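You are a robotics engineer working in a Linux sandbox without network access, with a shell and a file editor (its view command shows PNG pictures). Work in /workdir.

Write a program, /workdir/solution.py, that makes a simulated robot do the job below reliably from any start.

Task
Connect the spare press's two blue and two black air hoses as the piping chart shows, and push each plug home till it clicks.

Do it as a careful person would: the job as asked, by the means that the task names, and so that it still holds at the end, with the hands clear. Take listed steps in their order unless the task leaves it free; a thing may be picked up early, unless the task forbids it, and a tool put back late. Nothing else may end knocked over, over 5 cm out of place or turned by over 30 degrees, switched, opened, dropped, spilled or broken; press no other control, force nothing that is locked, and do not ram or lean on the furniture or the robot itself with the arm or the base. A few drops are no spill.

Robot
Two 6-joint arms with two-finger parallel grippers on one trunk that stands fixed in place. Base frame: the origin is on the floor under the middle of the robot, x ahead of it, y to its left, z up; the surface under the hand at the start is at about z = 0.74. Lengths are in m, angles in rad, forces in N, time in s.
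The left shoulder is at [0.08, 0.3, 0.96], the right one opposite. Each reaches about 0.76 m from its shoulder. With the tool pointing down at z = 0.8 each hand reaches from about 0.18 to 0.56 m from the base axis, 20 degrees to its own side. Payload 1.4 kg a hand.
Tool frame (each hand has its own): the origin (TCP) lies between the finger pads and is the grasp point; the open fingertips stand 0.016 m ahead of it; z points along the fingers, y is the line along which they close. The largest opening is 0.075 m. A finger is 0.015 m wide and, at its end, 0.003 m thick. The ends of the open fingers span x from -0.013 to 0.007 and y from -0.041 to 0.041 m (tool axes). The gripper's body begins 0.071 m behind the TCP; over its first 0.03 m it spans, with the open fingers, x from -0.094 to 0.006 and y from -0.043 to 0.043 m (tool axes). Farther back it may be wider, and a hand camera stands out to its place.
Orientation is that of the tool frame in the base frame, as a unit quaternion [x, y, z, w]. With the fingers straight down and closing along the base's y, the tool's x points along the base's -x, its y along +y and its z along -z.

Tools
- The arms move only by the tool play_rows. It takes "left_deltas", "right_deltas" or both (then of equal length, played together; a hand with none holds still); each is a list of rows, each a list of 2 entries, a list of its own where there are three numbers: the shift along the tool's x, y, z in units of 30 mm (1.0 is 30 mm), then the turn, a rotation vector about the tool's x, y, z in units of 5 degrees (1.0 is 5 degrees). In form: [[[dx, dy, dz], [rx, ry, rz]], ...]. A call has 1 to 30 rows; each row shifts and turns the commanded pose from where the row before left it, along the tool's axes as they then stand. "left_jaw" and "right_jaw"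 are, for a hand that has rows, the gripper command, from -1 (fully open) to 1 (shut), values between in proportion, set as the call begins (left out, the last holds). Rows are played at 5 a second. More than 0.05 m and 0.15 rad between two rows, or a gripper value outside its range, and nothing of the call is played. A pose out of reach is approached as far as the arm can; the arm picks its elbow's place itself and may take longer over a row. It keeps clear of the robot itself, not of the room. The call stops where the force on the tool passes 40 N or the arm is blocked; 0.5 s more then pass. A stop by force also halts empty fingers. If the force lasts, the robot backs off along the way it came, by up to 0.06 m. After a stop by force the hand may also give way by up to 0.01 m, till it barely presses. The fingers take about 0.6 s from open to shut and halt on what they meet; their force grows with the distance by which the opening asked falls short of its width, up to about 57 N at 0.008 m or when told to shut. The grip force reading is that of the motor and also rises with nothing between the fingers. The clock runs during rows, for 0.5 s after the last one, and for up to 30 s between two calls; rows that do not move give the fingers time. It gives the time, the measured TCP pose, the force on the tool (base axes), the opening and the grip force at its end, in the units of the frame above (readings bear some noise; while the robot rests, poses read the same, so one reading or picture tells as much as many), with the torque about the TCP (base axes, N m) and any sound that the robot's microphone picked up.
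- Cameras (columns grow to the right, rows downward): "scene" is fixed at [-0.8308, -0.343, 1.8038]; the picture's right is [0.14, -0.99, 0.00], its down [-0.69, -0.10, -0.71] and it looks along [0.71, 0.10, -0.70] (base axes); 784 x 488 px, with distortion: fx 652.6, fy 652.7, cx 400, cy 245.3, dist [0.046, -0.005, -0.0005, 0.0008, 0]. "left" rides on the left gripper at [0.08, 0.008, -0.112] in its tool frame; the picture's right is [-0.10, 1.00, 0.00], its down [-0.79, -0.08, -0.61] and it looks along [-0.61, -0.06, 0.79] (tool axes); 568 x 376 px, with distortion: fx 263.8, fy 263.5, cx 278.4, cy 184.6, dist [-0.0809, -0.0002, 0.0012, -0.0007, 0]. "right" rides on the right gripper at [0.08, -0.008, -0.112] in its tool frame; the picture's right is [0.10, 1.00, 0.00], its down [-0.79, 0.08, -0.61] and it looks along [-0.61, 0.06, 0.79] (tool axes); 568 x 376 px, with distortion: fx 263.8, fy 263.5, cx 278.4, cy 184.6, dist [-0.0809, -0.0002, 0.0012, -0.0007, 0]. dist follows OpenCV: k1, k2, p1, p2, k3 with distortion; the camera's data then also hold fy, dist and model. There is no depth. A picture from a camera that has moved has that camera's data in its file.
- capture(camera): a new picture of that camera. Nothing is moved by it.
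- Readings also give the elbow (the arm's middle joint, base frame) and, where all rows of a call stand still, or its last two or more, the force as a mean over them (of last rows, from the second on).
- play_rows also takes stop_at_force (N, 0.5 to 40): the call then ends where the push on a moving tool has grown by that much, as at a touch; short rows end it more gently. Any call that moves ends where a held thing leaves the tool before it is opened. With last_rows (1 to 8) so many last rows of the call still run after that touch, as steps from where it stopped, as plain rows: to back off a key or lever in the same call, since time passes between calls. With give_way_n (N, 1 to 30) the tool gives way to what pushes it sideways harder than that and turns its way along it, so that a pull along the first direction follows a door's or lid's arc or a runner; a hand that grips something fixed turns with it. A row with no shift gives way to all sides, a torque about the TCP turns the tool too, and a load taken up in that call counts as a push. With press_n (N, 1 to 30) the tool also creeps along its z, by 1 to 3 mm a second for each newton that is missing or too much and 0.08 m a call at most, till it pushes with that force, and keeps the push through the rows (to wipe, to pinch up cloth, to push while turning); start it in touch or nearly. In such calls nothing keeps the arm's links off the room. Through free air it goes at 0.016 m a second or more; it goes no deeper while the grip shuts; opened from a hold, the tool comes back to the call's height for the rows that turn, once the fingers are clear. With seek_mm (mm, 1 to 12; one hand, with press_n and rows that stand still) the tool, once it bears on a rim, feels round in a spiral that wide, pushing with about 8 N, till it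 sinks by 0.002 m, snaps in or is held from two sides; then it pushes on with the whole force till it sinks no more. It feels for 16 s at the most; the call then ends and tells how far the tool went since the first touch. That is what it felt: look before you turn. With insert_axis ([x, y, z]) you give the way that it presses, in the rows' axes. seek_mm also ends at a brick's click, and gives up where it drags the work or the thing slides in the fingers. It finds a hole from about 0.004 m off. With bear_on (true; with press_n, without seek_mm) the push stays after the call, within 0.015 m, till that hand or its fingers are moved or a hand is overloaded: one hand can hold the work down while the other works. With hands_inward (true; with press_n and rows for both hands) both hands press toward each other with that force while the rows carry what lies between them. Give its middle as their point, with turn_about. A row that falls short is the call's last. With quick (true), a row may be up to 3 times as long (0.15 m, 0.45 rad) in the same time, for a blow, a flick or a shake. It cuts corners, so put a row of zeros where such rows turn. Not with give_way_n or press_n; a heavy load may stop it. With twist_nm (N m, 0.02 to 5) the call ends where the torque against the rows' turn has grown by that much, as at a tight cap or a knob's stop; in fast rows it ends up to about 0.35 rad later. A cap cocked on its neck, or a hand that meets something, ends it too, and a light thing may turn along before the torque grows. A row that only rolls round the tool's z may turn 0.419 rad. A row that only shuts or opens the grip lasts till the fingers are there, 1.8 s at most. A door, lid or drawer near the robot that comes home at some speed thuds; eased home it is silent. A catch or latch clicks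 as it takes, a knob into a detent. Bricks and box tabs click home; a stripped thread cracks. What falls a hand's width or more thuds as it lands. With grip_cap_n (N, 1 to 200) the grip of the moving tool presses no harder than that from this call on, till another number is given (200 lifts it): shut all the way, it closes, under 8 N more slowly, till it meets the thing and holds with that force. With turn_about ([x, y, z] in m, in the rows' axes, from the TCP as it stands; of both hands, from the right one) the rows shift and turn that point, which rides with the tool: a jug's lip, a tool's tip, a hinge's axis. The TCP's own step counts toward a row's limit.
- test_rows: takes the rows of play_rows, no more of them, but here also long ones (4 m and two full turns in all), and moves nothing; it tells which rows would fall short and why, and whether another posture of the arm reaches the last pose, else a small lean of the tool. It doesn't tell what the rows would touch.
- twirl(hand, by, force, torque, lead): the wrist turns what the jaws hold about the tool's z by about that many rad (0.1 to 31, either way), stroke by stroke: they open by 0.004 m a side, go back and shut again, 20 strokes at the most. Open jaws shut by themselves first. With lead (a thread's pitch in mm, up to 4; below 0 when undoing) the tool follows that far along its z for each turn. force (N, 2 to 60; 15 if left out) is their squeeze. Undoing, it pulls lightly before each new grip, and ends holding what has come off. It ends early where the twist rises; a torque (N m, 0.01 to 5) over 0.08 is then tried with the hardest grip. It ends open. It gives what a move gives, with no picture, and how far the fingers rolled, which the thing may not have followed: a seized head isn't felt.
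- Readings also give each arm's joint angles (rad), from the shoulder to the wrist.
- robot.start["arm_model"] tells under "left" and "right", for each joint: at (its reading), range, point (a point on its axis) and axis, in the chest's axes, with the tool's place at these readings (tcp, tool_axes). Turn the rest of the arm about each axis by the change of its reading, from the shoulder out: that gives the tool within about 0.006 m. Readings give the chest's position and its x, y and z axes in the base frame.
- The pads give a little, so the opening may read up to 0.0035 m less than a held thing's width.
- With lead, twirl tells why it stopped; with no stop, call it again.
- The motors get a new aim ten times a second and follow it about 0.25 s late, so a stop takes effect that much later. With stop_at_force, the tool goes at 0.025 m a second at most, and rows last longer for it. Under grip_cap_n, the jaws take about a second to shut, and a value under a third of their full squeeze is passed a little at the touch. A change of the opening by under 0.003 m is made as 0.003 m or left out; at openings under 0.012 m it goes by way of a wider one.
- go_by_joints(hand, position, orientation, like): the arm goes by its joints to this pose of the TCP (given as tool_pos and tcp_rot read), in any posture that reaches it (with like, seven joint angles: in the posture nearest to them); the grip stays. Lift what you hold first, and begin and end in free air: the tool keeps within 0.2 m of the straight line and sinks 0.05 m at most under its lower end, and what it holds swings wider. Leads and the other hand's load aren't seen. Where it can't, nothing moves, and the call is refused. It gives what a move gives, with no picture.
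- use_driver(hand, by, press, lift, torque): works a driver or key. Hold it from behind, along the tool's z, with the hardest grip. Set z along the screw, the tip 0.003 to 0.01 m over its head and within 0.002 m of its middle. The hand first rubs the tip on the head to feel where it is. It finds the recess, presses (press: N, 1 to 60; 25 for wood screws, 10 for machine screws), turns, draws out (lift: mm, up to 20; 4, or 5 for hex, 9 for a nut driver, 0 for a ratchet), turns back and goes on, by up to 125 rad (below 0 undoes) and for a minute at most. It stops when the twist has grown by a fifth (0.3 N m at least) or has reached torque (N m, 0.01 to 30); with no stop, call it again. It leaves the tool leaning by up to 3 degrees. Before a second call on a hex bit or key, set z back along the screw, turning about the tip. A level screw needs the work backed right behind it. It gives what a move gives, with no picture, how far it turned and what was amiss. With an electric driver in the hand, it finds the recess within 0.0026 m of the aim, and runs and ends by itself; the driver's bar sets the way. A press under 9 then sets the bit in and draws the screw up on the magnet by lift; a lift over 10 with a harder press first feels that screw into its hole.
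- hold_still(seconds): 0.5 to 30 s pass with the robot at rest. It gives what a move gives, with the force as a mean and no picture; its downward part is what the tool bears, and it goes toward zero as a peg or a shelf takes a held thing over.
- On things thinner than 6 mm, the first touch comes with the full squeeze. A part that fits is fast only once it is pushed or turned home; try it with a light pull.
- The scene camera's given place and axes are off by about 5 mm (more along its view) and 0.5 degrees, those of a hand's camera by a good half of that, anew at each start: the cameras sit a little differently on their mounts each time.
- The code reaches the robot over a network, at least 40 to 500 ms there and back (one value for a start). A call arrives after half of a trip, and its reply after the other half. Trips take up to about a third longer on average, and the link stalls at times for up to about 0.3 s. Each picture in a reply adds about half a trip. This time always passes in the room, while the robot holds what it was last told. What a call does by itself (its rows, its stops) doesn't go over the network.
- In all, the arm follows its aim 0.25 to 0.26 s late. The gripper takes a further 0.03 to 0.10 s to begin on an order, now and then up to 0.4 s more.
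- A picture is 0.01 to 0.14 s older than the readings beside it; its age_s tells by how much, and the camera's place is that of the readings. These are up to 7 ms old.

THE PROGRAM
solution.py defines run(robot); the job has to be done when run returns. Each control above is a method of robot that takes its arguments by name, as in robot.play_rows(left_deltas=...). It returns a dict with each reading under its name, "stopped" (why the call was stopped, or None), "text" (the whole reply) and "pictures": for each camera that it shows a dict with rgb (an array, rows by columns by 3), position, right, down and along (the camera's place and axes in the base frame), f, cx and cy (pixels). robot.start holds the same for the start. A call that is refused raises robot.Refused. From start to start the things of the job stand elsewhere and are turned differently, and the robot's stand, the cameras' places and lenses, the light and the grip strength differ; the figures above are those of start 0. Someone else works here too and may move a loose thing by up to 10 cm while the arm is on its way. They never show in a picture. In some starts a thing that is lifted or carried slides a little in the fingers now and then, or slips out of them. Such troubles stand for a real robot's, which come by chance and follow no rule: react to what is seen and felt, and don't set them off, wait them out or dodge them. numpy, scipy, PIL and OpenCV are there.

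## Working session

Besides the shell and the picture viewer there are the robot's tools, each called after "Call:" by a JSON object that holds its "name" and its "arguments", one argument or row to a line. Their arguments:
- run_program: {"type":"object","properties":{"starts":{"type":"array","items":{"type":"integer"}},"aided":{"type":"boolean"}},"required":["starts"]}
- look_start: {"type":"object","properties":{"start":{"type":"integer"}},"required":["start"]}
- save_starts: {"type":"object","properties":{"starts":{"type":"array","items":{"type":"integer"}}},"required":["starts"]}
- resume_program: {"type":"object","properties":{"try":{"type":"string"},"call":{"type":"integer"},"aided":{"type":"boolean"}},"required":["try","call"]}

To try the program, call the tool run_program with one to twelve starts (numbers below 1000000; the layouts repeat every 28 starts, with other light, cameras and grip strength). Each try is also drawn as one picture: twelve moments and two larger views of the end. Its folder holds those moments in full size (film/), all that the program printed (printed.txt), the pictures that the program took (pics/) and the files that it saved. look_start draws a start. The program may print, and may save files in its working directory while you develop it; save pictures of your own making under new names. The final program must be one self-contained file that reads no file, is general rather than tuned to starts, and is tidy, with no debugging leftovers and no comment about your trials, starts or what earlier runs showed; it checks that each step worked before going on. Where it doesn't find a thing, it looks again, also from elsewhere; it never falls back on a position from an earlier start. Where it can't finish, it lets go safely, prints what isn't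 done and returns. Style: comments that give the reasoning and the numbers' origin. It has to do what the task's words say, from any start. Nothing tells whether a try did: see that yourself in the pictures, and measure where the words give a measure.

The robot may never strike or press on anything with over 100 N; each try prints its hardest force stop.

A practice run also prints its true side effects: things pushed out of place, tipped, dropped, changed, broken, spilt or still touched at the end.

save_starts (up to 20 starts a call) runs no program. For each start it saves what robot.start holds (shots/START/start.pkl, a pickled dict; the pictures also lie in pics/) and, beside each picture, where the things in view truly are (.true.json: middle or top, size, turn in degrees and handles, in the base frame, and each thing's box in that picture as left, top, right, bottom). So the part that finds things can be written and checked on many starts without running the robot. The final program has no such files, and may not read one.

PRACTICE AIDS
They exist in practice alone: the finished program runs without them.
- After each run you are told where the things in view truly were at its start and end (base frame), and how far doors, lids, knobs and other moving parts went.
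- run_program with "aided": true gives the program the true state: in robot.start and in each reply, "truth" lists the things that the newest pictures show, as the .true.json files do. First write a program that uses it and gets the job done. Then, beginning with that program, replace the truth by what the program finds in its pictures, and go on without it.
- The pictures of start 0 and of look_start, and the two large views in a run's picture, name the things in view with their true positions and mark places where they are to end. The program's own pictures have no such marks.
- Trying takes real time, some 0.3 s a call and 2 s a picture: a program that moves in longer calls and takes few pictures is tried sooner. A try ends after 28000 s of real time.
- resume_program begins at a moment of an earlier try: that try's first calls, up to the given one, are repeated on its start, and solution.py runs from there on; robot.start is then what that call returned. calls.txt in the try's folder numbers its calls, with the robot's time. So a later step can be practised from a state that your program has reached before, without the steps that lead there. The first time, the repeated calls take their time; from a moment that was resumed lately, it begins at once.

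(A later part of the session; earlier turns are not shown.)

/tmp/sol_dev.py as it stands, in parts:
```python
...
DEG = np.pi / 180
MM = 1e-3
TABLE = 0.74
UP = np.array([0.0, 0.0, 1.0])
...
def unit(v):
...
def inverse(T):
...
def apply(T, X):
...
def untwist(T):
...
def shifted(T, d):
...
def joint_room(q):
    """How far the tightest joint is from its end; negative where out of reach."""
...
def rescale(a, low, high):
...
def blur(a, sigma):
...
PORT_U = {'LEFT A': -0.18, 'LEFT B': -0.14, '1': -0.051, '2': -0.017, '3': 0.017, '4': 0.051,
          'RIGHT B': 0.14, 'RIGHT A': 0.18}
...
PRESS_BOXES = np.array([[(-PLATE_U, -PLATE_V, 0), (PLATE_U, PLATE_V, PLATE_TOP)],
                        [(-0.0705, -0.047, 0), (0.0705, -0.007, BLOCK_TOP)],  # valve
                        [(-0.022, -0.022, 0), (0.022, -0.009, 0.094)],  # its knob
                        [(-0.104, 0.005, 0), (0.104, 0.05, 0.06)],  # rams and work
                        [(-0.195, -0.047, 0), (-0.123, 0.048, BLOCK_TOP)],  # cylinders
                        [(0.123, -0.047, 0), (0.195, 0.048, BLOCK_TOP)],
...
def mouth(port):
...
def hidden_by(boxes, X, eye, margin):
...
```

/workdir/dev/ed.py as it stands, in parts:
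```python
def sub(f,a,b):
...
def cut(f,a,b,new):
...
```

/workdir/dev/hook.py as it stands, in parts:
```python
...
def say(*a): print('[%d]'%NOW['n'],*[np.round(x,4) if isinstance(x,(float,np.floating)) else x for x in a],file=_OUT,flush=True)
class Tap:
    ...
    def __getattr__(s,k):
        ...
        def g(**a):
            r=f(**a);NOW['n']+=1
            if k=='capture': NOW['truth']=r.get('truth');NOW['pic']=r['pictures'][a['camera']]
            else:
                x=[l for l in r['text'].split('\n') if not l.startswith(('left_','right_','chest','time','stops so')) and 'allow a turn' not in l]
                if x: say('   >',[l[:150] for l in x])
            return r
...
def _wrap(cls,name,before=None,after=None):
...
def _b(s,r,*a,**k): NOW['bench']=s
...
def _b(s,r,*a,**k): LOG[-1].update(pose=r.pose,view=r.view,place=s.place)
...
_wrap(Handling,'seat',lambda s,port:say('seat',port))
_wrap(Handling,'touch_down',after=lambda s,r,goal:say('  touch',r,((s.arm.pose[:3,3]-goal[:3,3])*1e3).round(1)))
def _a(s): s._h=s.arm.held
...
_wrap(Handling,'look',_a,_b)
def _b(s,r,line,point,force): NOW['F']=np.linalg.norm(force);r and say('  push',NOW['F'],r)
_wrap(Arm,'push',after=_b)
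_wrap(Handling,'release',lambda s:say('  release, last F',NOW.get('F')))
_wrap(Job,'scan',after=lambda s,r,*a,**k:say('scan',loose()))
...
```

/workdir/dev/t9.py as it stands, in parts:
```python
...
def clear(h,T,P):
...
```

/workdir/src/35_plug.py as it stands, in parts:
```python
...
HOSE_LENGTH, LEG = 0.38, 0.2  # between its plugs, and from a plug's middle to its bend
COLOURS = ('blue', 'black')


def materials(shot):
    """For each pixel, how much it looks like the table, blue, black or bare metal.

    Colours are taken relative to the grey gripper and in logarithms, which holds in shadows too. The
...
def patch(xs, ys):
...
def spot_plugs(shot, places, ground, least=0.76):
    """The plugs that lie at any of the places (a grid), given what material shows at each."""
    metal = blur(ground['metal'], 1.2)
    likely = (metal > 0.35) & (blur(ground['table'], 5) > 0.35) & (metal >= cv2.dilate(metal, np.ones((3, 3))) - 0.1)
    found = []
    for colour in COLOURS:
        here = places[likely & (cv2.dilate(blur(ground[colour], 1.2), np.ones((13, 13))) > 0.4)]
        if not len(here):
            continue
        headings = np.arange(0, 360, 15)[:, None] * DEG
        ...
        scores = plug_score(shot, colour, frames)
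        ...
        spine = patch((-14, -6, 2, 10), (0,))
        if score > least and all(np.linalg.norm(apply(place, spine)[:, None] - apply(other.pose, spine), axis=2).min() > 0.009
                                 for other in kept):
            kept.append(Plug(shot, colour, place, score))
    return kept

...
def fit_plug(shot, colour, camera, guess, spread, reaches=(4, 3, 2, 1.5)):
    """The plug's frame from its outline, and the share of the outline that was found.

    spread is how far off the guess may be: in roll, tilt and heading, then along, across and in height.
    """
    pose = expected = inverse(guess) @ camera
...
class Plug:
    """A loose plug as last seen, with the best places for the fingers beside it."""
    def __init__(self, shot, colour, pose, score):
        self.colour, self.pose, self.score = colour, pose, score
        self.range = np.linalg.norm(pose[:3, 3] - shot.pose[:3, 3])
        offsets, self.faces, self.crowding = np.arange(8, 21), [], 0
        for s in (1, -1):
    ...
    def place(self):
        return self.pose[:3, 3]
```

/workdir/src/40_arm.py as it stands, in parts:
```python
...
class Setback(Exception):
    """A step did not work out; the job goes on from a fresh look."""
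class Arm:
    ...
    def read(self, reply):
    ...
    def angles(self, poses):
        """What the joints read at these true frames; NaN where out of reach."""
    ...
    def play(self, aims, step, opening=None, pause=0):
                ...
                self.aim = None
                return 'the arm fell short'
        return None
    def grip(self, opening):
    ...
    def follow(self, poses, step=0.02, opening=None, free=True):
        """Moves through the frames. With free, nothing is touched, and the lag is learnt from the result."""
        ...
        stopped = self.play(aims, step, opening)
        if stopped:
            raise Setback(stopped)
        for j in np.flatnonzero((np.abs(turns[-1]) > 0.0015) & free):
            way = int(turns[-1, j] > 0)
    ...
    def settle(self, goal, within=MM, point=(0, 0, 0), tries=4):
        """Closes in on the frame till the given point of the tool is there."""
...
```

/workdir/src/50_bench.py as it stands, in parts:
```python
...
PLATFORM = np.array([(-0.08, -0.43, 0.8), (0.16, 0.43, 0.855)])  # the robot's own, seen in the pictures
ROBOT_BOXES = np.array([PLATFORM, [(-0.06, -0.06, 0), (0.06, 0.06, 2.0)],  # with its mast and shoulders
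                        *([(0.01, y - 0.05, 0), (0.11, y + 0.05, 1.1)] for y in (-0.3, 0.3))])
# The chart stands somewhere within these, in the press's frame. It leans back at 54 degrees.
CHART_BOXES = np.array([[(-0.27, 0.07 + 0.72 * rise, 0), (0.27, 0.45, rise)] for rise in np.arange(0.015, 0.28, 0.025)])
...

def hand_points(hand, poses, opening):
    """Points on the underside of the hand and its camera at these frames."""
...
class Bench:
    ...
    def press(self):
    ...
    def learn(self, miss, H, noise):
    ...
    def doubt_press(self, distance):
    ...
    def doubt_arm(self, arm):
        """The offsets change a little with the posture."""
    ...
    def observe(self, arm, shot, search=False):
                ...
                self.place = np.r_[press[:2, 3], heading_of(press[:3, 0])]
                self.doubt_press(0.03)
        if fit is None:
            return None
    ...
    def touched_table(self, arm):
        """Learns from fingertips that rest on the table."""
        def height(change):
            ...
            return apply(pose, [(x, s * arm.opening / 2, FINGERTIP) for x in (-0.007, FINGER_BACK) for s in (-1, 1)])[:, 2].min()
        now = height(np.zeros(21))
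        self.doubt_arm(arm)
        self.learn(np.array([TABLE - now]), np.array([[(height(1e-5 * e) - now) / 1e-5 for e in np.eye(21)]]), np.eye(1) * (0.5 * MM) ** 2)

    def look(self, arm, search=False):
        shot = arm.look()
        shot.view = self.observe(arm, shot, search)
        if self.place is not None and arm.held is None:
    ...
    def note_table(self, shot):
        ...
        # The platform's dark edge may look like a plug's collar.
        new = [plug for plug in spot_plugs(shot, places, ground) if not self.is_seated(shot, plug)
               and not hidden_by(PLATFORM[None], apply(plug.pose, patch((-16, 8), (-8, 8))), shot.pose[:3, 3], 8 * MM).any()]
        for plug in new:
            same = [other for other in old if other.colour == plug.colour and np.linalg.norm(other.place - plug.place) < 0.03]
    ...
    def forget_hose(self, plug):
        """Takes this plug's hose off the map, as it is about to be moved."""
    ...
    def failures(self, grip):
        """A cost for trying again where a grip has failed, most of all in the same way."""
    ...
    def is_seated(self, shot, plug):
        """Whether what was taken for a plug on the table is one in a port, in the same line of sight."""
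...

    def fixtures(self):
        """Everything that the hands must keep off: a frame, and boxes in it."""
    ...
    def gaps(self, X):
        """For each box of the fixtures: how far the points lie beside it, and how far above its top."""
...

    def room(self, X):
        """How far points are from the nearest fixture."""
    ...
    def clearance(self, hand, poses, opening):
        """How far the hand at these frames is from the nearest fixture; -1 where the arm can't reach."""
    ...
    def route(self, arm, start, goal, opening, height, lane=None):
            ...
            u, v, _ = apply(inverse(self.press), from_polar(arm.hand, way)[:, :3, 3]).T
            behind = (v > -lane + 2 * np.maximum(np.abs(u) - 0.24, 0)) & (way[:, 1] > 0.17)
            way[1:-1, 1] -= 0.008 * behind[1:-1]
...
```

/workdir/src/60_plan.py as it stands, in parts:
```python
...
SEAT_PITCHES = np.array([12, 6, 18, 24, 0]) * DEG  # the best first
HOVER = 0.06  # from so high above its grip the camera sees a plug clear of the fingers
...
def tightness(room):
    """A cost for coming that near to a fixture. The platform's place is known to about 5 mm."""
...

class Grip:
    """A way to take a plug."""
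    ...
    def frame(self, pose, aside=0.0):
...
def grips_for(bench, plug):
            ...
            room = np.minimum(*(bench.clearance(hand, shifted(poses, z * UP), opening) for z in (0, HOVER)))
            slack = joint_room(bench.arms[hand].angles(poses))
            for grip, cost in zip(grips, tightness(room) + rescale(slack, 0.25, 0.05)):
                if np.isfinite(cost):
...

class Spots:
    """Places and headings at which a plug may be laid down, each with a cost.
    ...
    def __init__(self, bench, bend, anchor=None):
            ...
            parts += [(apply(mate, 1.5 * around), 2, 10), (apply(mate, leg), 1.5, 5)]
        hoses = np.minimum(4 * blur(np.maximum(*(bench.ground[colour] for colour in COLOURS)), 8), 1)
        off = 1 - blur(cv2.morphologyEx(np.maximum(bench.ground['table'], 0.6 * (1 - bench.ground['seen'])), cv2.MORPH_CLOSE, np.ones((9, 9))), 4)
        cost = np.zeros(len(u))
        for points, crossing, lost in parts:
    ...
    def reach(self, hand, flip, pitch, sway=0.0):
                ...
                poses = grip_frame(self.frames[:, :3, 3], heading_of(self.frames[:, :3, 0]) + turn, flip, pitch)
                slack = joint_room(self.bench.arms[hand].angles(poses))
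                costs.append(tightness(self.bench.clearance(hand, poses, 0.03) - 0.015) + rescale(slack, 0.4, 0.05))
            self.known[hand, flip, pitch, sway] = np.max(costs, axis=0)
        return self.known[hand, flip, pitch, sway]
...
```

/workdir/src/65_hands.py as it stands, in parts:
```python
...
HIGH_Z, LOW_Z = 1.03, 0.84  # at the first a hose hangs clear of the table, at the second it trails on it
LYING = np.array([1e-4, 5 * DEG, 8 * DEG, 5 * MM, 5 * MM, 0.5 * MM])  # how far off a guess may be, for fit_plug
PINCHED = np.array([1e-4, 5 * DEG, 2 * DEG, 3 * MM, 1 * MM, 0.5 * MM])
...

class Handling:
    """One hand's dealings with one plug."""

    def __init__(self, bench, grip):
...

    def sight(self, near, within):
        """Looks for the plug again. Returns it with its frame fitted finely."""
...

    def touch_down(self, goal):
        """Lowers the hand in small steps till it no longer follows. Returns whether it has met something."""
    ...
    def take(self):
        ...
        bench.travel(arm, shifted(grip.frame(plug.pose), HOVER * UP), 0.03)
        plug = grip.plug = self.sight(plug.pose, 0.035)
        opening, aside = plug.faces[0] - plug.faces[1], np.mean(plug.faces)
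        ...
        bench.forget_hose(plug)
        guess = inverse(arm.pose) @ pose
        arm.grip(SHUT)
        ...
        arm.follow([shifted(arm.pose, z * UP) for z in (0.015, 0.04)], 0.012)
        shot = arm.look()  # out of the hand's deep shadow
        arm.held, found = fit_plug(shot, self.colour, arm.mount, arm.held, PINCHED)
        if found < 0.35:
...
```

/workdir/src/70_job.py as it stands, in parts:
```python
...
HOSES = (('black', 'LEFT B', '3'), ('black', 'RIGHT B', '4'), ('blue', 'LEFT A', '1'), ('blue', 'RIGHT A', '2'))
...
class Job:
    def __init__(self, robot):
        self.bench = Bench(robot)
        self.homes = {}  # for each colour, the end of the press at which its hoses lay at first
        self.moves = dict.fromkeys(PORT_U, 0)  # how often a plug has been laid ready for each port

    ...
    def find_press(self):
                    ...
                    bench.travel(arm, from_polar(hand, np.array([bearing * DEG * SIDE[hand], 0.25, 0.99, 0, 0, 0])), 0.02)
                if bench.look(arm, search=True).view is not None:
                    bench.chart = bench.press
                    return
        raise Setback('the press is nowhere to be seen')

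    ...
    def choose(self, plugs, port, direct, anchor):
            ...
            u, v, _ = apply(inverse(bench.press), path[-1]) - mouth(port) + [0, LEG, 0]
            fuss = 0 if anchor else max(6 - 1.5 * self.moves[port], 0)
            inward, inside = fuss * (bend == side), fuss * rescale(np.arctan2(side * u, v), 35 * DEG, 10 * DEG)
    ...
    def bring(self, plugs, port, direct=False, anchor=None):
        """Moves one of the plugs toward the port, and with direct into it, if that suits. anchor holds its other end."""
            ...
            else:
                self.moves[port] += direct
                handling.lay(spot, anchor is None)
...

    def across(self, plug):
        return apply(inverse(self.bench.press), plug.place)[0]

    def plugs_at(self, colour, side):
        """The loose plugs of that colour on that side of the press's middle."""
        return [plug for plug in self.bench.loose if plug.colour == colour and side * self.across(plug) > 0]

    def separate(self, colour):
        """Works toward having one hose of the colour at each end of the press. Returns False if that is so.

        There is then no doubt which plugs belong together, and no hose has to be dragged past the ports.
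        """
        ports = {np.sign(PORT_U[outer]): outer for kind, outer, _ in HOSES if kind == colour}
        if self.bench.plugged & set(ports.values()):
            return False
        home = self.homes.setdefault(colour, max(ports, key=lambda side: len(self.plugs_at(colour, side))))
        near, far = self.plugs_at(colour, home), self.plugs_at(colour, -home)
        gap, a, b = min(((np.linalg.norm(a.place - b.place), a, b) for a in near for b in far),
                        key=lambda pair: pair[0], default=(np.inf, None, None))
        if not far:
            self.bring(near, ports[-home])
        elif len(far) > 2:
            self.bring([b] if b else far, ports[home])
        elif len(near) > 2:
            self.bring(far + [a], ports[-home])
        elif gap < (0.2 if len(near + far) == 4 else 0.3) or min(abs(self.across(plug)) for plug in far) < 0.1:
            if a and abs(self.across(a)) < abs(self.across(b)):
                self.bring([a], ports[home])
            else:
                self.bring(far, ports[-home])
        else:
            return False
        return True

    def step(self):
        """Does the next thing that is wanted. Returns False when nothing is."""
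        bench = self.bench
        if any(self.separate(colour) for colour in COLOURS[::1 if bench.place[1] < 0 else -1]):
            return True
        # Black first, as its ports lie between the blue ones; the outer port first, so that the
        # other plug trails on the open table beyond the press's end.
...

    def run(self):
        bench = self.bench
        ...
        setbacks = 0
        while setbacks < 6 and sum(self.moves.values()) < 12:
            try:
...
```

```bash
cd /workdir && cat > /tmp/e.py <<'E'
exec(open('dev/ed.py').read())
B='50_bench.py'
cut(B,"ROBOT_BOXES =","# The chart stands","""SHOULDERS = np.array([[(0.06 - x, y - half, 0), (0.06 + x, y + half, top)] for y in (-0.3, 0.3)
                      for x, half, top in ((0.046, 0.048, 1.1), (0.03, 0.1, 0.885))])  # as test_rows has them
POSTS = np.array([[(-0.06, -0.06, 0), (0.06, 0.06, 2.0)], *SHOULDERS])  # these can't be passed overhead
""")
cut(B,"    def fixtures(self):","    def room(self, X):",'''    def gaps(self, X, posts=True):
        """For each box that the hands must keep off: how far the points lie beside it, and how far above its top."""
        fixtures = [(np.eye(4), [PLATFORM, *POSTS] if posts else [PLATFORM])]
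        if self.place is not None:
            fixtures += [(self.press, PRESS_BOXES), (self.chart, CHART_BOXES)]
        for T, boxes in fixtures:
            x, y, z = np.moveaxis(apply(inverse(T), X).astype(np.float32), -1, 0)
            for low, high in np.float32(boxes):
                across, along = np.maximum(low[0] - x, x - high[0]), np.maximum(low[1] - y, y - high[1])
                yield np.hypot(across.clip(0), along.clip(0)) + np.maximum(across, along).clip(max=0), z - high[2]

    def too_low(self, hand, poses, opening, margin):
        """By how much the hand at these frames has to rise to keep the margin; below 0 where it is clear."""
        return np.max([np.where(beside < margin, margin - above, -1).max(-1)
                       for beside, above in self.gaps(hand_points(hand, poses, opening), posts=False)], axis=0)

''')
sub(B,"& (way[:, 1] > 0.17)","& (way[:, 1] > 0.215)")
sub(B,"""                self.doubt_press(0.03)
        if fit is None:""","""                self.chart = self.press if self.chart is None else self.chart
                self.doubt_press(0.03)
        if fit is None:""")
cut(B,"        now = height(np.zeros(21))","    def look(self, arm",'''        now = height(np.zeros(21))
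        H = np.array([[(height(1e-5 * e) - now) / 1e-5 for e in np.eye(21)]])
        self.doubt_arm(arm)
        if now - TABLE < 2 * MM + 2 * np.sqrt(H @ self.spread @ H.T):  # or else they rest on a hose
            self.learn(np.array([TABLE - now]), H, np.eye(1) * (0.5 * MM) ** 2)

''')
cut(B,"        new = [plug for plug in spot_plugs","        for plug in new:","""        new = [plug for plug in spot_plugs(shot, places, ground)
               if not self.is_seated(shot, plug) and not behind_platform(plug.pose, shot.pose)]
""")
sub(B,"def hand_points(",'''def behind_platform(plug, camera):
    """Whether the platform hides part of a plug at that frame from the camera, or nearly so."""
    return hidden_by(PLATFORM[None], apply(plug, patch((-16, 8), (-8, 8))), camera[:3, 3], 8 * MM).any()


def hand_points(''')
P='35_plug.py'
sub(P,"""        if score > least and all(np.linalg.norm(apply(place, spine)[:, None] - apply(other.pose, spine), axis=2).min() > 0.009
                                 for other in kept):
            kept.append(Plug(shot, colour, place, score))""","""        if score < least or any(np.linalg.norm(apply(place, spine)[:, None] - apply(other.pose, spine), axis=2).min() < 0.009
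                                for other in kept):
            continue
        # A hose that passes something bright may score fairly, but has not a plug's outline.
        if score > 0.9 or fit_plug(shot, colour, shot.pose, place, LYING)[1] > 0.52:
            kept.append(Plug(shot, colour, place, score))""")
H='65_hands.py'
cut(H,"LYING = np.array","\n\nclass Handling","")
sub(P,"COLOURS = ('blue', 'black')\n","""COLOURS = ('blue', 'black')
# How far off a guess at a plug's frame may be: in roll, tilt and heading, then along, across and in height.
LYING = np.array([1e-4, 5 * DEG, 8 * DEG, 5 * MM, 5 * MM, 0.5 * MM])
PINCHED = np.array([1e-4, 5 * DEG, 2 * DEG, 3 * MM, 1 * MM, 0.5 * MM])
SLID = np.array([1e-4, 8 * DEG, 1 * DEG, 5 * MM, 0.5 * MM, 5 * MM])
""")
sub(P,'''    """The plug's frame from its outline, and the share of the outline that was found.

    spread is how far off the guess may be: in roll, tilt and heading, then along, across and in height.
    """''','''    """The plug's frame from its outline, and the share of the outline that was found."""''')
cut(H,"    def sight(self","    def touch_down",'''    def sight(self, known, within):
        """Looks for the plug again. Returns it with its frame fitted finely, or as it was if the platform is in the way."""
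        shot = self.bench.look(self.arm)
        close = [plug for plug in self.bench.loose if plug.colour == self.colour and plug.pose[:3, 0] @ known.pose[:3, 0] > 0.7
                 and np.linalg.norm(plug.place - known.place) < within and plug.shot is shot]
        if not close:
            if behind_platform(known.pose, shot.pose):
                return known
            raise Setback('the plug is not where it was')
        plug = min(close, key=lambda plug: np.linalg.norm(plug.place - known.place))
        pose, found = fit_plug(shot, self.colour, shot.pose, plug.pose, LYING)
        if found > 0.4:
            plug.pose = pose
        return plug

''')
cut(H,"        plug = grip.plug = self.sight(plug.pose","        guess = inverse(arm.pose) @ pose",'''        plug = grip.plug = self.sight(plug, 0.035)
        opening, aside = plug.faces[0] - plug.faces[1], np.mean(plug.faces)
        goal = grip.frame(plug.pose, aside)
        if bench.clearance(arm.hand, goal[None], opening)[0] < MM:
            raise Setback('there is no room for the hand')
        arm.follow([shifted(goal, 0.045 * UP), shifted(goal, 0.024 * UP)], 0.015, opening)
        plug = self.sight(plug, 0.015)
        for attempt in range(4):
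            if attempt:
                arm.follow([shifted(arm.pose, 0.016 * UP)], 0.012)
            goal = grip.frame(plug.pose, aside)
            arm.settle(shifted(goal, 0.016 * UP), 1.2 * MM)
            arm.follow([shifted(goal, 0.008 * UP)], 0.012, free=False)
            if not self.touch_down(goal):
                raise Setback('the fingers find no table')
            if bench.room(arm.pose[:3, 3] - 0.01 * UP) > 0.012:
                bench.touched_table(arm)
            plug = self.sight(plug, 0.015)
            miss = untwist(inverse(arm.pose) @ grip.frame(plug.pose, aside))
            if abs(miss[3]) < 3 * MM and abs(miss[4]) < 4 * MM and abs(miss[2]) < 10 * DEG:
                break
        bench.forget_hose(plug)
''')
sub(H,"guess = inverse(arm.pose) @ pose","guess = inverse(arm.pose) @ plug.pose")
sub(H,"""        shot = arm.look()  # out of the hand's deep shadow
""","""        if behind_platform(arm.pose @ arm.held, arm.pose @ arm.mount):
            arm.follow([shifted(arm.pose, 0.04 * UP)], 0.012)
        shot = arm.look()  # out of the hand's deep shadow
""")
sub(P,"""        self.colour, self.pose, self.score = colour, pose, score
        self.range = np.linalg.norm(pose[:3, 3] - shot.pose[:3, 3])
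""","""        self.shot, self.colour, self.pose, self.score = shot, colour, pose, score
""")
sub(P,"""        return self.pose[:3, 3]
""","""        return self.pose[:3, 3]

    @property
    def bend(self):
        \"\"\"About where the middle of its hose lies.\"\"\"
        return apply(self.pose, (-LEG, 0, 0))
""")
L='60_plan.py'
cut(L,"            slack = joint_room(bench.arms[hand].angles(poses))\n            for grip","class Spots",'''            for grip, pose, cost in zip(grips, poses, tightness(room) + strain(bench.arms[hand].angles(poses), 0.25)):
                camera = pose @ bench.arms[hand].mount
                if np.isfinite(cost) and not behind_platform(plug.pose, shifted(camera, (HOVER - 0.01) * UP)):
                    yield grip, (cost + 1.5 * plug.crowding + 3 * abs(grip.roll) + abs(grip.pitch - SEAT_PITCHES[0])
                                 + 3 * (1 - plug.score) + 0.7 * behind_platform(plug.pose, camera) + bench.failures(grip))


''')
sub(L,"class Grip:",'''def strain(q, slack):
    """A cost for joints that come within slack of their ends. Nearly stretched, the arm also sags and follows badly."""
    elbow = np.nan_to_num(q[..., 2])
    return np.where(elbow > 0.8, rescale(joint_room(q), slack, 0.05) + 2 * rescale(elbow, 1.2, 0.8), np.inf)


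class Grip:''')
sub(L,"""                slack = joint_room(self.bench.arms[hand].angles(poses))
                costs.append(tightness(self.bench.clearance(hand, poses, 0.03) - 0.015) + rescale(slack, 0.4, 0.05))""","""                costs.append(tightness(self.bench.clearance(hand, poses, 0.03) - 0.015)
                             + strain(self.bench.arms[hand].angles(poses), 0.4))""")
sub(L,"""        hoses = np.minimum(4 * blur(np.maximum(*(bench.ground[colour] for colour in COLOURS)), 8), 1)
        off = 1 - blur(cv2.morphologyEx(np.maximum(bench.ground['table'], 0.6 * (1 - bench.ground['seen'])), cv2.MORPH_CLOSE, np.ones((9, 9))), 4)
""","""        table = np.maximum(bench.ground['table'], 0.6 * (1 - bench.ground['seen']))
        filled = cv2.morphologyEx(table, cv2.MORPH_CLOSE, np.ones((9, 9)))  # as it would be without hoses
        hoses, off = np.minimum(6 * blur(rescale(filled - table, 0.15, 0.6), 8), 1), 1 - blur(filled, 4)
""")
J='70_job.py'
sub(J,"""                    bench.chart = bench.press
""","")
sub(J,"""                    bench.look(arm, search=True)

    def zone""","""                    bench.look(arm, search=True)
        bench.chart = bench.press

    def zone""")
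cut(J,"    def across(self","    def run(self)",'''    def across(self, plug):
        return apply(inverse(self.bench.press), plug.place)[0]

    def separate(self, colour, plugs):
        """Works toward having one hose of the colour at each end of the press. Returns False if that is so.

        There is then no doubt which plugs belong together, and no hose has to be dragged past the ports.
        """
        ports = {np.sign(PORT_U[outer]): outer for kind, outer, _ in HOSES if kind == colour}
        ends = {side: [plug for plug in plugs if side * self.across(plug) > 0] for side in ports}
        full = max(ports, key=lambda side: (len(ends[side]), side != self.last_end.get(colour)))
        many, few = ends[full], ends[-full]
        gap, a, b = min(((np.linalg.norm(a.place - b.place), a, b) for a in many for b in few),
                        key=lambda pair: pair[0], default=(np.inf, None, None))
        if not few:
            chosen, end = many, -full
        elif len(many) > 2:
            chosen, end = few + [min(many, key=lambda plug: np.linalg.norm(plug.bend - b.bend))], -full
        elif gap < (0.2 if len(plugs) == 4 else 0.3):
            chosen, end = ([a], full) if abs(self.across(a)) < abs(self.across(b)) else (few, -full)
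        else:
            return False
        self.last_end[colour] = end
        self.bring(chosen, ports[end])
        return True

    def step(self):
        """Does the next thing that is wanted. Returns False when nothing is."""
        bench = self.bench
        # Black first, as its ports lie between the blue ones, and the hose that was moved last, as it lies on top.
        hoses = sorted(HOSES, key=lambda hose: (hose[0] != 'black', np.sign(PORT_U[hose[1]]) != self.last_end.get(hose[0])))
        for colour, outer, inner in hoses:
            if inner in bench.plugged:
                continue
            plugs = [plug for plug in bench.loose if plug.colour == colour]
            # The outer port comes first, so that the other plug trails on the open table beyond the press's end.
            if outer in bench.plugged:
                bend = apply(bench.press, mouth(outer) - [0, LEG, 0])
                mates = [plug for plug in plugs if np.linalg.norm(plug.bend - bend) < 0.17]
                self.bring(sorted(mates, key=lambda plug: np.linalg.norm(plug.bend - bend))[:1], inner, True, outer)
            elif any(port in bench.plugged for kind, _, port in HOSES if kind == colour):
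                self.bring(plugs, outer, True)
            elif not self.separate(colour, plugs):
                self.bring([plug for plug in plugs if self.across(plug) * PORT_U[outer] > 0], outer, True)
            return True
        return False

''')
sub(J,"        self.homes = {}  # for each colour, the end of the press at which its hoses lay at first\n","        self.last_end = {}  # for each colour, the end of the press toward which a hose was moved last\n")
sub(J,"self.moves[port] += direct","self.moves[port] += 1")
sub(J,"fuss = 0 if anchor else max(6 - 1.5 * self.moves[port], 0)","fuss = 0 if anchor else np.clip(9 - 1.5 * self.moves[port], 0, 6)")
sub(J,"sum(self.moves.values()) < 12","sum(self.moves.values()) < 16")
sub('40_arm.py',"""        if stopped:
            raise Setback(stopped)
""","""        if stopped == SHORT and np.linalg.norm(self.pose[:3, 3] - poses[-1][:3, 3]) < 0.012:
            return  # only on the way
        if stopped:
            raise Setback(stopped)
""")
sub('40_arm.py',"return 'the arm fell short'","return SHORT")
sub('40_arm.py',"STILL = ","SHORT = 'the arm fell short'\nSTILL = ")
sub('/workdir/dev/hook.py',"def _b(s,r,line,point,force): NOW['F']=np.linalg.norm(force);r and say('  push',NOW['F'],r)","def _b(s,r,line,point,force): NOW['F']=np.linalg.norm(force);NOW.setdefault('pushes',[]).append('%.0f:%.1f%s'%(NOW['F'],1e3*unit(force)@(apply(s.pose,point)-apply(line,point)),'B' if r else ''))")
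sub('/workdir/dev/hook.py',"_wrap(Handling,'release',lambda s:say('  release, last F',NOW.get('F')))","_wrap(Arm,'relax',lambda s:NOW.get('pushes') and say('  pushes',*NOW.pop('pushes')))")
sub('/workdir/dev/hook.py',"and 'allow a turn' not in l]","and 'allow a turn' not in l and 'was blocked' not in l]")
sub('/workdir/dev/hook.py',"after=lambda s,r,goal:say('  touch',r,((s.arm.pose[:3,3]-goal[:3,3])*1e3).round(1)))","after=lambda s,r,goal:(not r or abs(s.arm.pose[2,3]-goal[2,3])>.003) and say('  touch',r,((s.arm.pose[:3,3]-goal[:3,3])*1e3).round(1)))")
E
python3 /tmp/e.py && sh dev/build.sh && sed -n 1,16p src/65_hands.py
```

```text
# ---------------------------------------------------------------- handling a plug

HIGH_Z, LOW_Z = 1.03, 0.84  # at the first a hose hangs clear of the table, at the second it trails on it


class Handling:
    """One hand's dealings with one plug."""

    def __init__(self, bench, grip):
        self.bench, self.grip, self.colour = bench, grip, grip.plug.colour
        self.arm = bench.use(grip.hand)
        self.bias = np.eye(4)  # what a fit in the hand is off by, where it has only the plug's size to go by

    def sight(self, known, within):
```

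Call:
{"name": "run_program", "arguments": {
  "starts": [0,13,2],
  "aided": true
}}

```text
start 0: the program ran to its end; ended at 1336 s after 709 calls; force stops 0; side effects: none; picture: runs/026_start0/film.png
truly, at the start (base frame, m): blue air hose middle [-0.107, -0.56, 0.744]; blue hose plug middle [-0.158, -0.459, 0.747], turned -166.0 degrees; blue hose plug middle [-0.117, -0.447, 0.747], turned -175.0 degrees; blue air hose middle [0.079, -0.566, 0.744]; blue hose plug middle [-0.007, -0.492, 0.747], turned -144.0 degrees; blue hose plug middle [0.026, -0.466, 0.747], turned -152.0 degrees; black air hose middle [0.493, -0.056, 0.744]; black hose plug middle [0.587, -0.12, 0.747], turned 42.0 degrees; black hose plug middle [0.557, -0.15, 0.747], turned 34.0 degrees; black air hose middle [0.328, -0.044, 0.744]; black hose plug middle [0.431, -0.091, 0.747], turned 52.0 degrees; black hose plug middle [0.407, -0.125, 0.747], turned 44.0 degrees; spare press middle [0.329, -0.386, 0.787], turned -123.0 degrees; piping chart middle [0.461, -0.59, 0.873], turned -131.0 degrees
truly, at the end (base frame, m): blue air hose middle [-0.107, -0.56, 0.744]; blue hose plug middle [-0.157, -0.459, 0.747], turned -166.0 degrees; blue hose plug middle [-0.117, -0.447, 0.747], turned -174.0 degrees; blue air hose middle [0.061, -0.571, 0.744]; blue hose plug middle [-0.026, -0.492, 0.747], turned -146.0 degrees; blue hose plug middle [0.04, -0.457, 0.747], turned -169.0 degrees; black air hose middle [0.26, -0.161, 0.764]; black hose plug middle [0.372, -0.13, 0.753], turned 133.0 degrees; black hose plug middle [0.348, -0.241, 0.785], turned 59.0 degrees; black air hose middle [0.143, -0.407, 0.774]; black hose plug middle [0.215, -0.486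, 0.786], turned 58.0 degrees; black hose plug middle [0.255, -0.409, 0.785], turned 63.0 degrees; spare press middle [0.343, -0.398, 0.787], turned -119.0 degrees; piping chart middle [0.461, -0.59, 0.873], turned -131.0 degrees
the plug is not where it was
the plug is not where it was
the plug does not go into port 3
the plug is not where it was
the plug is not where it was
the plug is not where it was
plugged ['4', 'LEFT B', 'RIGHT B'] cpu 38

start 13: the program ran to its end; ended at 1327 s after 973 calls; force stops 0; side effects: none; picture: runs/026_start13/film.png
truly, at the start (base frame, m): blue air hose middle [0.359, 0.106, 0.744]; blue hose plug middle [0.292, 0.014, 0.747], turned -49.0 degrees; blue hose plug middle [0.263, 0.046, 0.747], turned -57.0 degrees; blue air hose middle [0.449, 0.292, 0.748]; blue hose plug middle [0.435, 0.18, 0.747], turned -20.0 degrees; blue hose plug middle [0.394, 0.194, 0.748], turned -31.0 degrees; black air hose middle [-0.085, 0.635, 0.744]; black hose plug middle [-0.021, 0.729, 0.747], turned 133.0 degrees; black hose plug middle [0.008, 0.699, 0.747], turned 125.0 degrees; black air hose middle [-0.031, 0.554, 0.744]; black hose plug middle [0.042, 0.641, 0.747], turned 126.0 degrees; black hose plug middle [0.068, 0.608, 0.747], turned 118.0 degrees; spare press middle [0.247, 0.447, 0.787], turned -49.0 degrees; piping chart middle [0.459, 0.595, 0.873], turned -44.0 degrees
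truly, at the end (base frame, m): blue air hose middle [0.377, 0.077, 0.745]; blue hose plug middle [0.288, 0.011, 0.747], turned -69.0 degrees; blue hose plug middle [0.261, 0.058, 0.747], turned -80.0 degrees; blue air hose middle [0.466, 0.296, 0.747]; blue hose plug middle [0.461, 0.178, 0.747], turned -17.0 degrees; blue hose plug middle [0.394, 0.206, 0.747], turned -37.0 degrees; black air hose middle [-0.048, 0.582, 0.745]; black hose plug middle [-0.016, 0.687, 0.747], turned 146.0 degrees; black hose plug middle [0.032, 0.669, 0.747], turned 137.0 degrees; black air hose middle [0.238, 0.292, 0.773]; black hose plug middle [0.341, 0.333, 0.785], turned 131.0 degrees; black hose plug middle [0.279, 0.395, 0.786], turned 136.0 degrees; spare press middle [0.291, 0.481, 0.787], turned -44.0 degrees; piping chart middle [0.459, 0.595, 0.873], turned -44.0 degrees
the plug is not where it was
the plug is not where it was
the plug is not where it was
the plug is not where it was
the plug does not go into port 4
the plug does not go into port LEFT B
plugged ['4', 'RIGHT B'] cpu 40

start 2: the program ran to its end; ended at 617 s after 337 calls; force stops 0; side effects: none; picture: runs/026_start2/film.png
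truly, at the start (base frame, m): blue air hose middle [0.35, -0.299, 0.748]; blue hose plug middle [0.239, -0.319, 0.747], turned -90.0 degrees; blue hose plug middle [0.24, -0.276, 0.747], turned -92.0 degrees; blue air hose middle [0.419, -0.265, 0.746]; blue hose plug middle [0.34, -0.195, 0.747], turned -136.0 degrees; blue hose plug middle [0.314, -0.23, 0.747], turned -114.0 degrees; black air hose middle [0.276, 0.312, 0.744]; black hose plug middle [0.388, 0.296, 0.747], turned 69.0 degrees; black hose plug middle [0.375, 0.258, 0.747], turned 61.0 degrees; black air hose middle [0.393, 0.362, 0.744]; black hose plug middle [0.506, 0.377, 0.747], turned 85.0 degrees; black hose plug middle [0.503, 0.337, 0.747], turned 77.0 degrees; spare press middle [0.517, -0.001, 0.787], turned -87.0 degrees; piping chart middle [0.72, -0.017, 0.873], turned -91.0 degrees
truly, at the end (base frame, m): blue air hose middle [0.35, -0.299, 0.748]; blue hose plug middle [0.239, -0.319, 0.747], turned -90.0 degrees; blue hose plug middle [0.24, -0.276, 0.747], turned -92.0 degrees; blue air hose middle [0.418, -0.266, 0.746]; blue hose plug middle [0.339, -0.195, 0.747], turned -138.0 degrees; blue hose plug middle [0.314, -0.23, 0.747], turned -113.0 degrees; black air hose middle [0.344, -0.128, 0.757]; black hose plug middle [0.453, -0.143, 0.785], turned -94.0 degrees; black hose plug middle [0.443, -0.166, 0.748], turned -109.0 degrees; black air hose middle [0.393, 0.362, 0.744]; black hose plug middle [0.506, 0.377, 0.747], turned 85.0 degrees; black hose plug middle [0.503, 0.337, 0.747], turned 77.0 degrees; spare press middle [0.518, -0.001, 0.787], turned -87.0 degrees
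the plug is not where it was
the fingers hold no plug, or more than one
no plug can be taken
no plug can be taken
no plug can be taken
the plug is not where it was
plugged ['RIGHT B'] cpu 29
```

```bash
cd /workdir && cut -c1-190 runs/026_start0/log.txt | grep -v "  fed\|choose" | awk '/  tip/{t++; if(t<=3) next} /seat/{t=0} {print}' | head -130
```

```text
[13] room wanted (0.0, 0.03)
[31]   pushes 4:2.9 9:4.5 13:5.7 13:5.8 14:6.0 15:6.4 16:6.7 17:7.0 18:7.2 18:7.8 19:10.3 20:21.2 20:39.5
[35] shoved RIGHT A 0.03 F 20.2 moved [ 4.4 -0.1 18.3] err [0.6 2.5] room [13, 13, 13, 13, 13, 13, 13, 13]
[54] scan u(265,-383,137)0.5 u(292,-416,135)0.8 u(213,-243,148)0.3 u(250,-261,156)0.0 a(-311,-71,-3)0.3 a(-272,-80,-5)0.0 a(-359,76,-14)0.5 a(-321,63,-16)0.4
[54] take black (-311,-71,-3) right flip 0 pitch 12 roll 0 crowd 0.31
[67]   touch True [3.2 1.5 3.8]
[71]  held [-4.5 -0.2 15.5] tilt -0.7 true (2, 0.784) w 0.0121 bias [-1.  -0.1  1. ] faces [ 15. -15.] crowd 0.00
[71] lay (359,0,0) (True,)
[79]   touch True [-0.5  1.4  7.8]
[101] scan u(272,-381,135)0.6 u(299,-412,137)0.7 a(-322,68,-18)0.3 a(-362,79,-14)0.4 u(247,-260,152)0.3 u(205,-240,137)0.5 a(380,-13,-14)0.1 a(506,-151,-68)0.3
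[101] take black (380,-13,-14) right flip 0 pitch 6 roll 0 crowd 0.15
[120]  held [-9.  -0.  11.5] tilt -0.1 true (0, 0.784) w 0.0121 bias [-1. -0.  1.] faces [ 15. -15.] crowd 0.00
[120] seat RIGHT B
[131]   tip [-0.8 -7.6 -1.5] [ 0. -0.]   true [ 0.3 -8.3  0.2] dir [0. 1.] press [ 342. -397.]
[135]   tip [-0.  -4.6  0.1] [-0. -0.]   true [ 1.  -5.6  2.2] dir [0. 1.] press [ 342. -397.]
[141]   tip [0.4 2.8 0.2] [ 0. -0.]   true [0.1 2.4 1.2] dir [-3. -2.] press [ 342. -397.]
[144]   tip [0.2 5.9 0.2] [-0.  0.]   true [-0.5  5.5  1.6] dir [-3. -1.] press [ 342. -397.]
[148]    > ['heard: snap']
[149]   SLID [-0.  -1.5  1.1  1.3  0.  -0.4]
[149]   tip [-0.2 12.4  0.2] [-1.  2.]   true [ 0.1 11.4  0.6] dir [-2. -1.] press [ 342. -397.]
[149]   pushes 4:3.6 8:6.4 13:9.5 16:10.3 17:11.7 18:12.2 19:16.4
[161] scan a(-321,67,-18)0.3 a(-361,79,-14)0.4 u(205,-245,146)0.9 u(260,-284,165)0.1 u(262,-385,137)0.6 u(292,-415,137)0.8 a(348,-132,-67)1.3
[161] take black (348,-132,-67) right flip 0 pitch 12 roll 0 crowd 1.28
[174] SETBACK the plug is not where it was ['run', 'step', 'bring', 'take', 'sight'] openings [0.0202, 0.0242]
[198] scan u(266,-380,135)0.4 u(263,-281,163)0.0 u(294,-411,137)0.5 u(207,-244,146)0.6 a(349,-127,-65)0.9 a(-358,76,-14)0.2 a(-319,64,-18)0.1
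[198] take black (349,-127,-65) right flip 0 pitch 6 roll 0 crowd 0.92
[210]   touch True [-1.  -2.3  6.8]
[211] SETBACK the plug is not where it was ['run', 'step', 'bring', 'take', 'sight'] openings [0.0202, 0.0244]
[235] scan u(266,-281,165)0.1 u(268,-381,135)0.5 u(296,-411,137)0.5 u(210,-245,146)0.6 a(350,-127,-65)1.0 a(-320,62,-20)0.2 a(-360,76,-14)0.2
[235] take black (350,-127,-65) right flip 0 pitch 0 roll 0 crowd 0.96
[247]   touch True [-0.2 -0.9  6.8]
[251]  held [-14.8   0.5  15.8] tilt 6.3 true (4, 0.79) w 0.0125 bias [ 1.8  0.1 -2.7] faces [  9. -15.] crowd 0.79
[251] seat 4
[262]   tip [ 0.6 -7.5  0.2] [-0. -0.]   true [  1.8 -12.1   8.2] dir [-1. -2.] press [ 342. -397.]
[266]   tip [ 0.3 -3.7  0.2] [-1.  0.]   true [ 1.2 -8.9  7.6] dir [-1. -1.] press [ 342. -397.]
[274]   tip [0.8 5.9 0. ] [-0. -1.]   true [2.1 0.5 7.2] dir [ 0. -2.] press [ 342. -397.]
[277]   tip [ 0.9  6.5 -0.1] [-0. -0.]   true [1.6 1.4 7.2] dir [ 0. -2.] press [ 342. -397.]
[277]   pushes 4:8.6 8:9.6 13:11.3
[280]   SLID [ 0.   0.9  0.3  1.4 -0.1 -1.5]
[280]   tip [ 1.2 -0.7  3.5] [-1. -1.]   true [ 1.8 -3.1  8.2] dir [ 0. -2.] press [ 342. -397.]
[283]   tip [-0.3 -4.7 -0.3] [0. 0.]   true [ 0.9 -7.2  3.9] dir [ 1. -0.] press [ 342. -397.]
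[290]   tip [ 0.9  3.5 -0.1] [ 0. -1.]   true [1.  0.9 4.6] dir [ 1. -1.] press [ 342. -397.]
[293]   tip [ 0.9  3.9 -0.2] [-0. -0.]   true [1.  0.9 4.6] dir [ 1. -1.] press [ 342. -397.]
[293]   pushes 4:6.4 8:7.4 13:9.0
[296]   SLID [ 0.   1.3  0.4  1.5  0.2 -1.6]
[296]   tip [ 0.9 -2.9  2.7] [-0. -2.]   true [ 2.1 -3.1  4.6] dir [ 1. -1.] press [ 342. -397.]
[300]   tip [ 0.3 -6.5 -1. ] [-1. -0.]   true [ 2.3 -7.6  0.9] dir [ 1. -0.] press [ 342. -397.]
[304]   tip [ 0.6 -3.8 -1.8] [-0. -0.]   true [ 2.1 -4.5  0.2] dir [2. 1.] press [ 342. -397.]
[311]   tip [-0.6  2.1 -2. ] [-0. -1.]   true [0.9 1.7 1.2] dir [2. 1.] press [ 342. -397.]
[314]   tip [-0.6  6.  -2. ] [-0. -0.]   true [0.7 4.8 0.6] dir [3. 2.] press [ 342. -397.]
[320]    > ['heard: snap']
[321]   tip [-0.7  9.6 -1.2] [-0.  0.]   true [0.6 8.4 1.2] dir [2. 1.] press [ 342. -397.]
[321]   pushes 4:4.7 8:7.2 13:10.9 16:12.3 17:8.7B 18:8.6B 19:8.5B 20:10.8B 21:11.8B
[336] scan u(262,-279,161)0.2 u(268,-382,137)0.5 u(297,-414,135)0.7 a(-320,62,-16)0.4 a(-359,75,-12)0.4
[336] take black (-320,62,-16) right flip 0 pitch 24 roll 0 crowd 0.37
[348]   touch True [7.3 2.6 9.2]
[361]   touch True [ 0.9 -0.1 -7.1]
[375]  held [ 0.1 -0.  11. ] tilt 5.3 true (5, 0.779) w 0.0121 bias [-0.8 -0.1  0.6] faces [ 15. -15.] crowd 0.00
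[375] seat LEFT B
[386]   tip [ 0.2 -3.3  0.1] [-0.  0.]   true [ 0.8 -5.4  1.2] dir [0. 1.] press [ 342. -397.]
[393]   tip [-0.2  2.4  0.1] [-0. -1.]   true [0.7 0.4 0.9] dir [-1. -0.] press [ 342. -397.]
[396]   tip [-0.2  5.3 -0.1] [-0. -0.]   true [0.5 3.5 0.9] dir [ 0. -0.] press [ 342. -397.]
[400]    > ['heard: snap']
[401]   tip [-0.2 10.5  0.1] [-1.  1.]   true [1.1 8.4 1.2] dir [0. 1.] press [ 343. -397.]
[401]   pushes 4:4.6 8:6.3 13:9.6 16:10.7 17:11.8 18:12.3 19:12.0B
[412] scan u(263,-280,161)0.2 u(268,-383,137)0.5 u(297,-414,135)0.7 a(-239,-126,37)0.2
[412] take black (-239,-126,37) right flip 0 pitch 12 roll 0 crowd 0.15
[428]  held [-8.2  0.  12.6] tilt -1.5 true (0, 0.786) w 0.0121 bias [ 1.3  0.  -1. ] faces [ 15. -15.] crowd 0.00
[428] seat 3
[430]    > ["right hand out of reach, approached as far as the arm can: row 17 (row 17: the arm would meet the robot's body; short by 0.008 m and 0.017 rad)"]
[440]   tip [ 0.8 -6.8 -0.7] [ 0. -0.]   true [ 3.  -8.2  1.6] dir [3. 2.] press [ 343. -397.]
[444]   tip [ 0.7 -4.6 -0.6] [-0. -0.]   true [ 2.9 -5.9  1.6] dir [3. 2.] press [ 343. -397.]
[448]   tip [ 0.3 -2.8  0.1] [0. 0.]   true [ 2.8 -3.7  2.6] dir [3. 2.] press [ 343. -397.]
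[455]   tip [-0.3  2.9 -0.6] [-0. -1.]   true [0.4 1.7 0.6] dir [-2. -1.] press [ 343. -397.]
[458]   SLID [ -0.  -10.4  -1.    3.6  -0.1   0.7]
[458]   tip [0.1 9.1 3.9] [ 1. 10.]   true [0.6 3.9 0.6] dir [-1. -1.] press [ 343. -397.]
[470]   pushes 4:4.8 8:6.7 13:10.5 16:11.3 17:7.4B 18:8.1B 19:7.3B 20:7.3B 21:7.8B 22:7.5B 22:7.7B 23:5.3B 24:10.4B 25:28.2B 26:32.8B
[473]   tip [ 0.2 30.9 27.2] [ 1. 14.]   true [-5.6  0.6  2.1] dir [-17. -54.] press [ 343. -397.]
[477]   tip [ 0.1 -2.4 -0.1] [-0.  1.]   true [ -8.4 -31.1 -15.9] dir [-27. -48.] press [ 343. -397.]
[485]   tip [-3.  19.6  1.8] [-0.  2.]   true [-11.4  -9.1 -14.1] dir [-26. -49.] press [ 343. -397.]
[488]   tip [-0.6 22.4  3.4] [0. 1.]   true [ -8.5  -6.  -11.9] dir [-27. -48.] press [ 343. -397.]
[500]   pushes 4:21.2 8:23.0 13:27.0 15:28.4 17:28.9 18:24.4B 19:25.0B 20:25.6B 21:25.7B 21:25.8B 22:31.9B 23:33.9B 24:37.0B 25:37.1B 26:37.1B
[503]   tip [-3.6 33.8 22.1] [1. 2.]   true [-11.5   4.4   5.8] dir [-25. -49.] press [ 343. -397.]
[507]   tip [-0.2 -5.1 -1.5] [0. 0.]   true [ -7.7 -34.  -16.9] dir [-26. -48.] press [ 343. -397.]
[515]   tip [-1.1 18.7 -0.6] [-0.  2.]   true [ -8.6  -9.7 -17.1] dir [-26. -49.] press [ 343. -397.]
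[518]   tip [-0.3 21.6  2.4] [-0.  1.]   true [ -8.8  -7.2 -12.9] dir [-26. -48.] press [ 343. -397.]
[530]   pushes 4:20.2 8:22.9 13:25.9 16:26.7 17:27.2 18:27.8 19:22.6B 20:25.1B 21:25.2B 22:26.1B 22:25.5B 23:31.8B 24:37.1B 25:37.0B 26:36.9B
[533]   tip [-4.1 30.6 20.7] [0. 2.]   true [-13.3   1.1   3.8] dir [-25. -49.] press [ 343. -398.]
[537]   tip [-0.6 -4.9  1.8] [-0.  1.]   true [ -9.  -33.6 -13.9] dir [-26. -48.] press [ 343. -398.]
[545]   tip [-2.4 21.3  4.2] [-0.  2.]   true [-10.4  -7.9 -12.4] dir [-25. -50.] press [ 343. -398.]
[548]   tip [-0.7 24.5  6. ] [-0.  1.]   true [ -9.2  -4.2 -10.1] dir [-26. -49.] press [ 343. -398.]
[560]   pushes 4:22.5 8:24.5 13:28.8 16:29.5 17:30.0 18:30.5 19:25.6B 20:25.4B 21:29.9B 22:32.3B 22:36.9B 23:37.3B 24:37.8B 25:37.2B 26:37.3B
[563]   tip [-1.6 30.3 21.3] [0. 0.]   true [-10.7   0.6   5.9] dir [-26. -49.] press [ 343. -398.]
[567]   tip [ 0.4 -5.1 -0.2] [-0.  1.]   true [ -7.4 -34.2 -16.1] dir [-26. -49.] press [ 343. -398.]
[570]   tip [ 1.6 -4.1 -0.2] [-0. -0.]   true [ -6.6 -33.7 -15.1] dir [-26. -49.] press [ 343. -398.]
[578]   tip [ 0.1 21.   1.6] [-0.  3.]   true [ -8.2  -7.8 -15.4] dir [-25. -50.] press [ 343. -398.]
[581]   tip [ 0.1 22.1  3.2] [-0.  0.]   true [ -9.1  -6.5 -12.1] dir [-26. -49.] press [ 343. -398.]
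[581]   pushes 4:22.3 8:24.8 13:26.6
[584]   tip [ 1.1 13.7  7.7] [-0.  0.]   true [ -8.  -10.5 -12.1] dir [-26. -49.] press [ 343. -398.]
[588]   tip [-2.2 -4.4 -0.2] [0. 0.]   true [-11.2 -29.4 -20.1] dir [-26. -49.] press [ 343. -398.]
[596]   tip [-3.5  9.5 -1.1] [-0.  0.]   true [-12.3 -15.1 -20.1] dir [-26. -49.] press [ 343. -398.]
[599]   tip [-0.9 12.3  0. ] [-0.  1.]   true [ -9.9 -12.9 -20.2] dir [-25. -49.] press [ 343. -398.]
[611]   pushes 4:11.3 8:13.0 13:17.1 16:18.3 17:18.7 18:18.7 19:14.0B 20:20.1B 21:20.9B 22:21.0B 22:21.3B 23:21.2B 24:27.6B 25:30.1B 26:33.2B
[613] SETBACK the plug does not go into port 3 ['run', 'run', 'step', 'bring', 'seat'] openings [0.0202, 0.0121]
[614] lay (-280,-79,29) (False,)
[618]   touch True [ 2.3 -0.7 10.3]
[642] scan a(-249,-103,39)0.0 u(193,-239,137)0.2 u(267,-380,135)0.4 u(261,-278,158)0.0 u(296,-410,139)0.5
[642] take black (-249,-103,39) right flip 0 pitch 12 roll 0 crowd 0.00
[646] SETBACK the plug is not where it was ['run', 'step', 'bring', 'take', 'sight'] openings [0.0202, 0.0301]
[671] scan u(269,-378,135)0.4 u(298,-408,137)0.4 u(198,-234,129)0.4 u(259,-274,150)0.2 a(-249,-101,77)0.6
[671] take black (-249,-101,77) right flip 0 pitch 6 roll 0 crowd 0.57
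[675] SETBACK the plug is not where it was ['run', 'step', 'bring', 'take', 'sight'] openings [0.0202, 0.0301]
[700] scan u(268,-381,135)0.4 u(263,-278,157)0.0 u(298,-411,139)0.5 u(197,-234,129)0.3 a(-249,-99,75)0.6
[700] take black (-249,-99,75) right flip 0 pitch 0 roll 0 crowd 0.55
[704] SETBACK the plug is not where it was ['run', 'step', 'bring', 'take', 'sight'] openings [0.0202, 0.0301]
```

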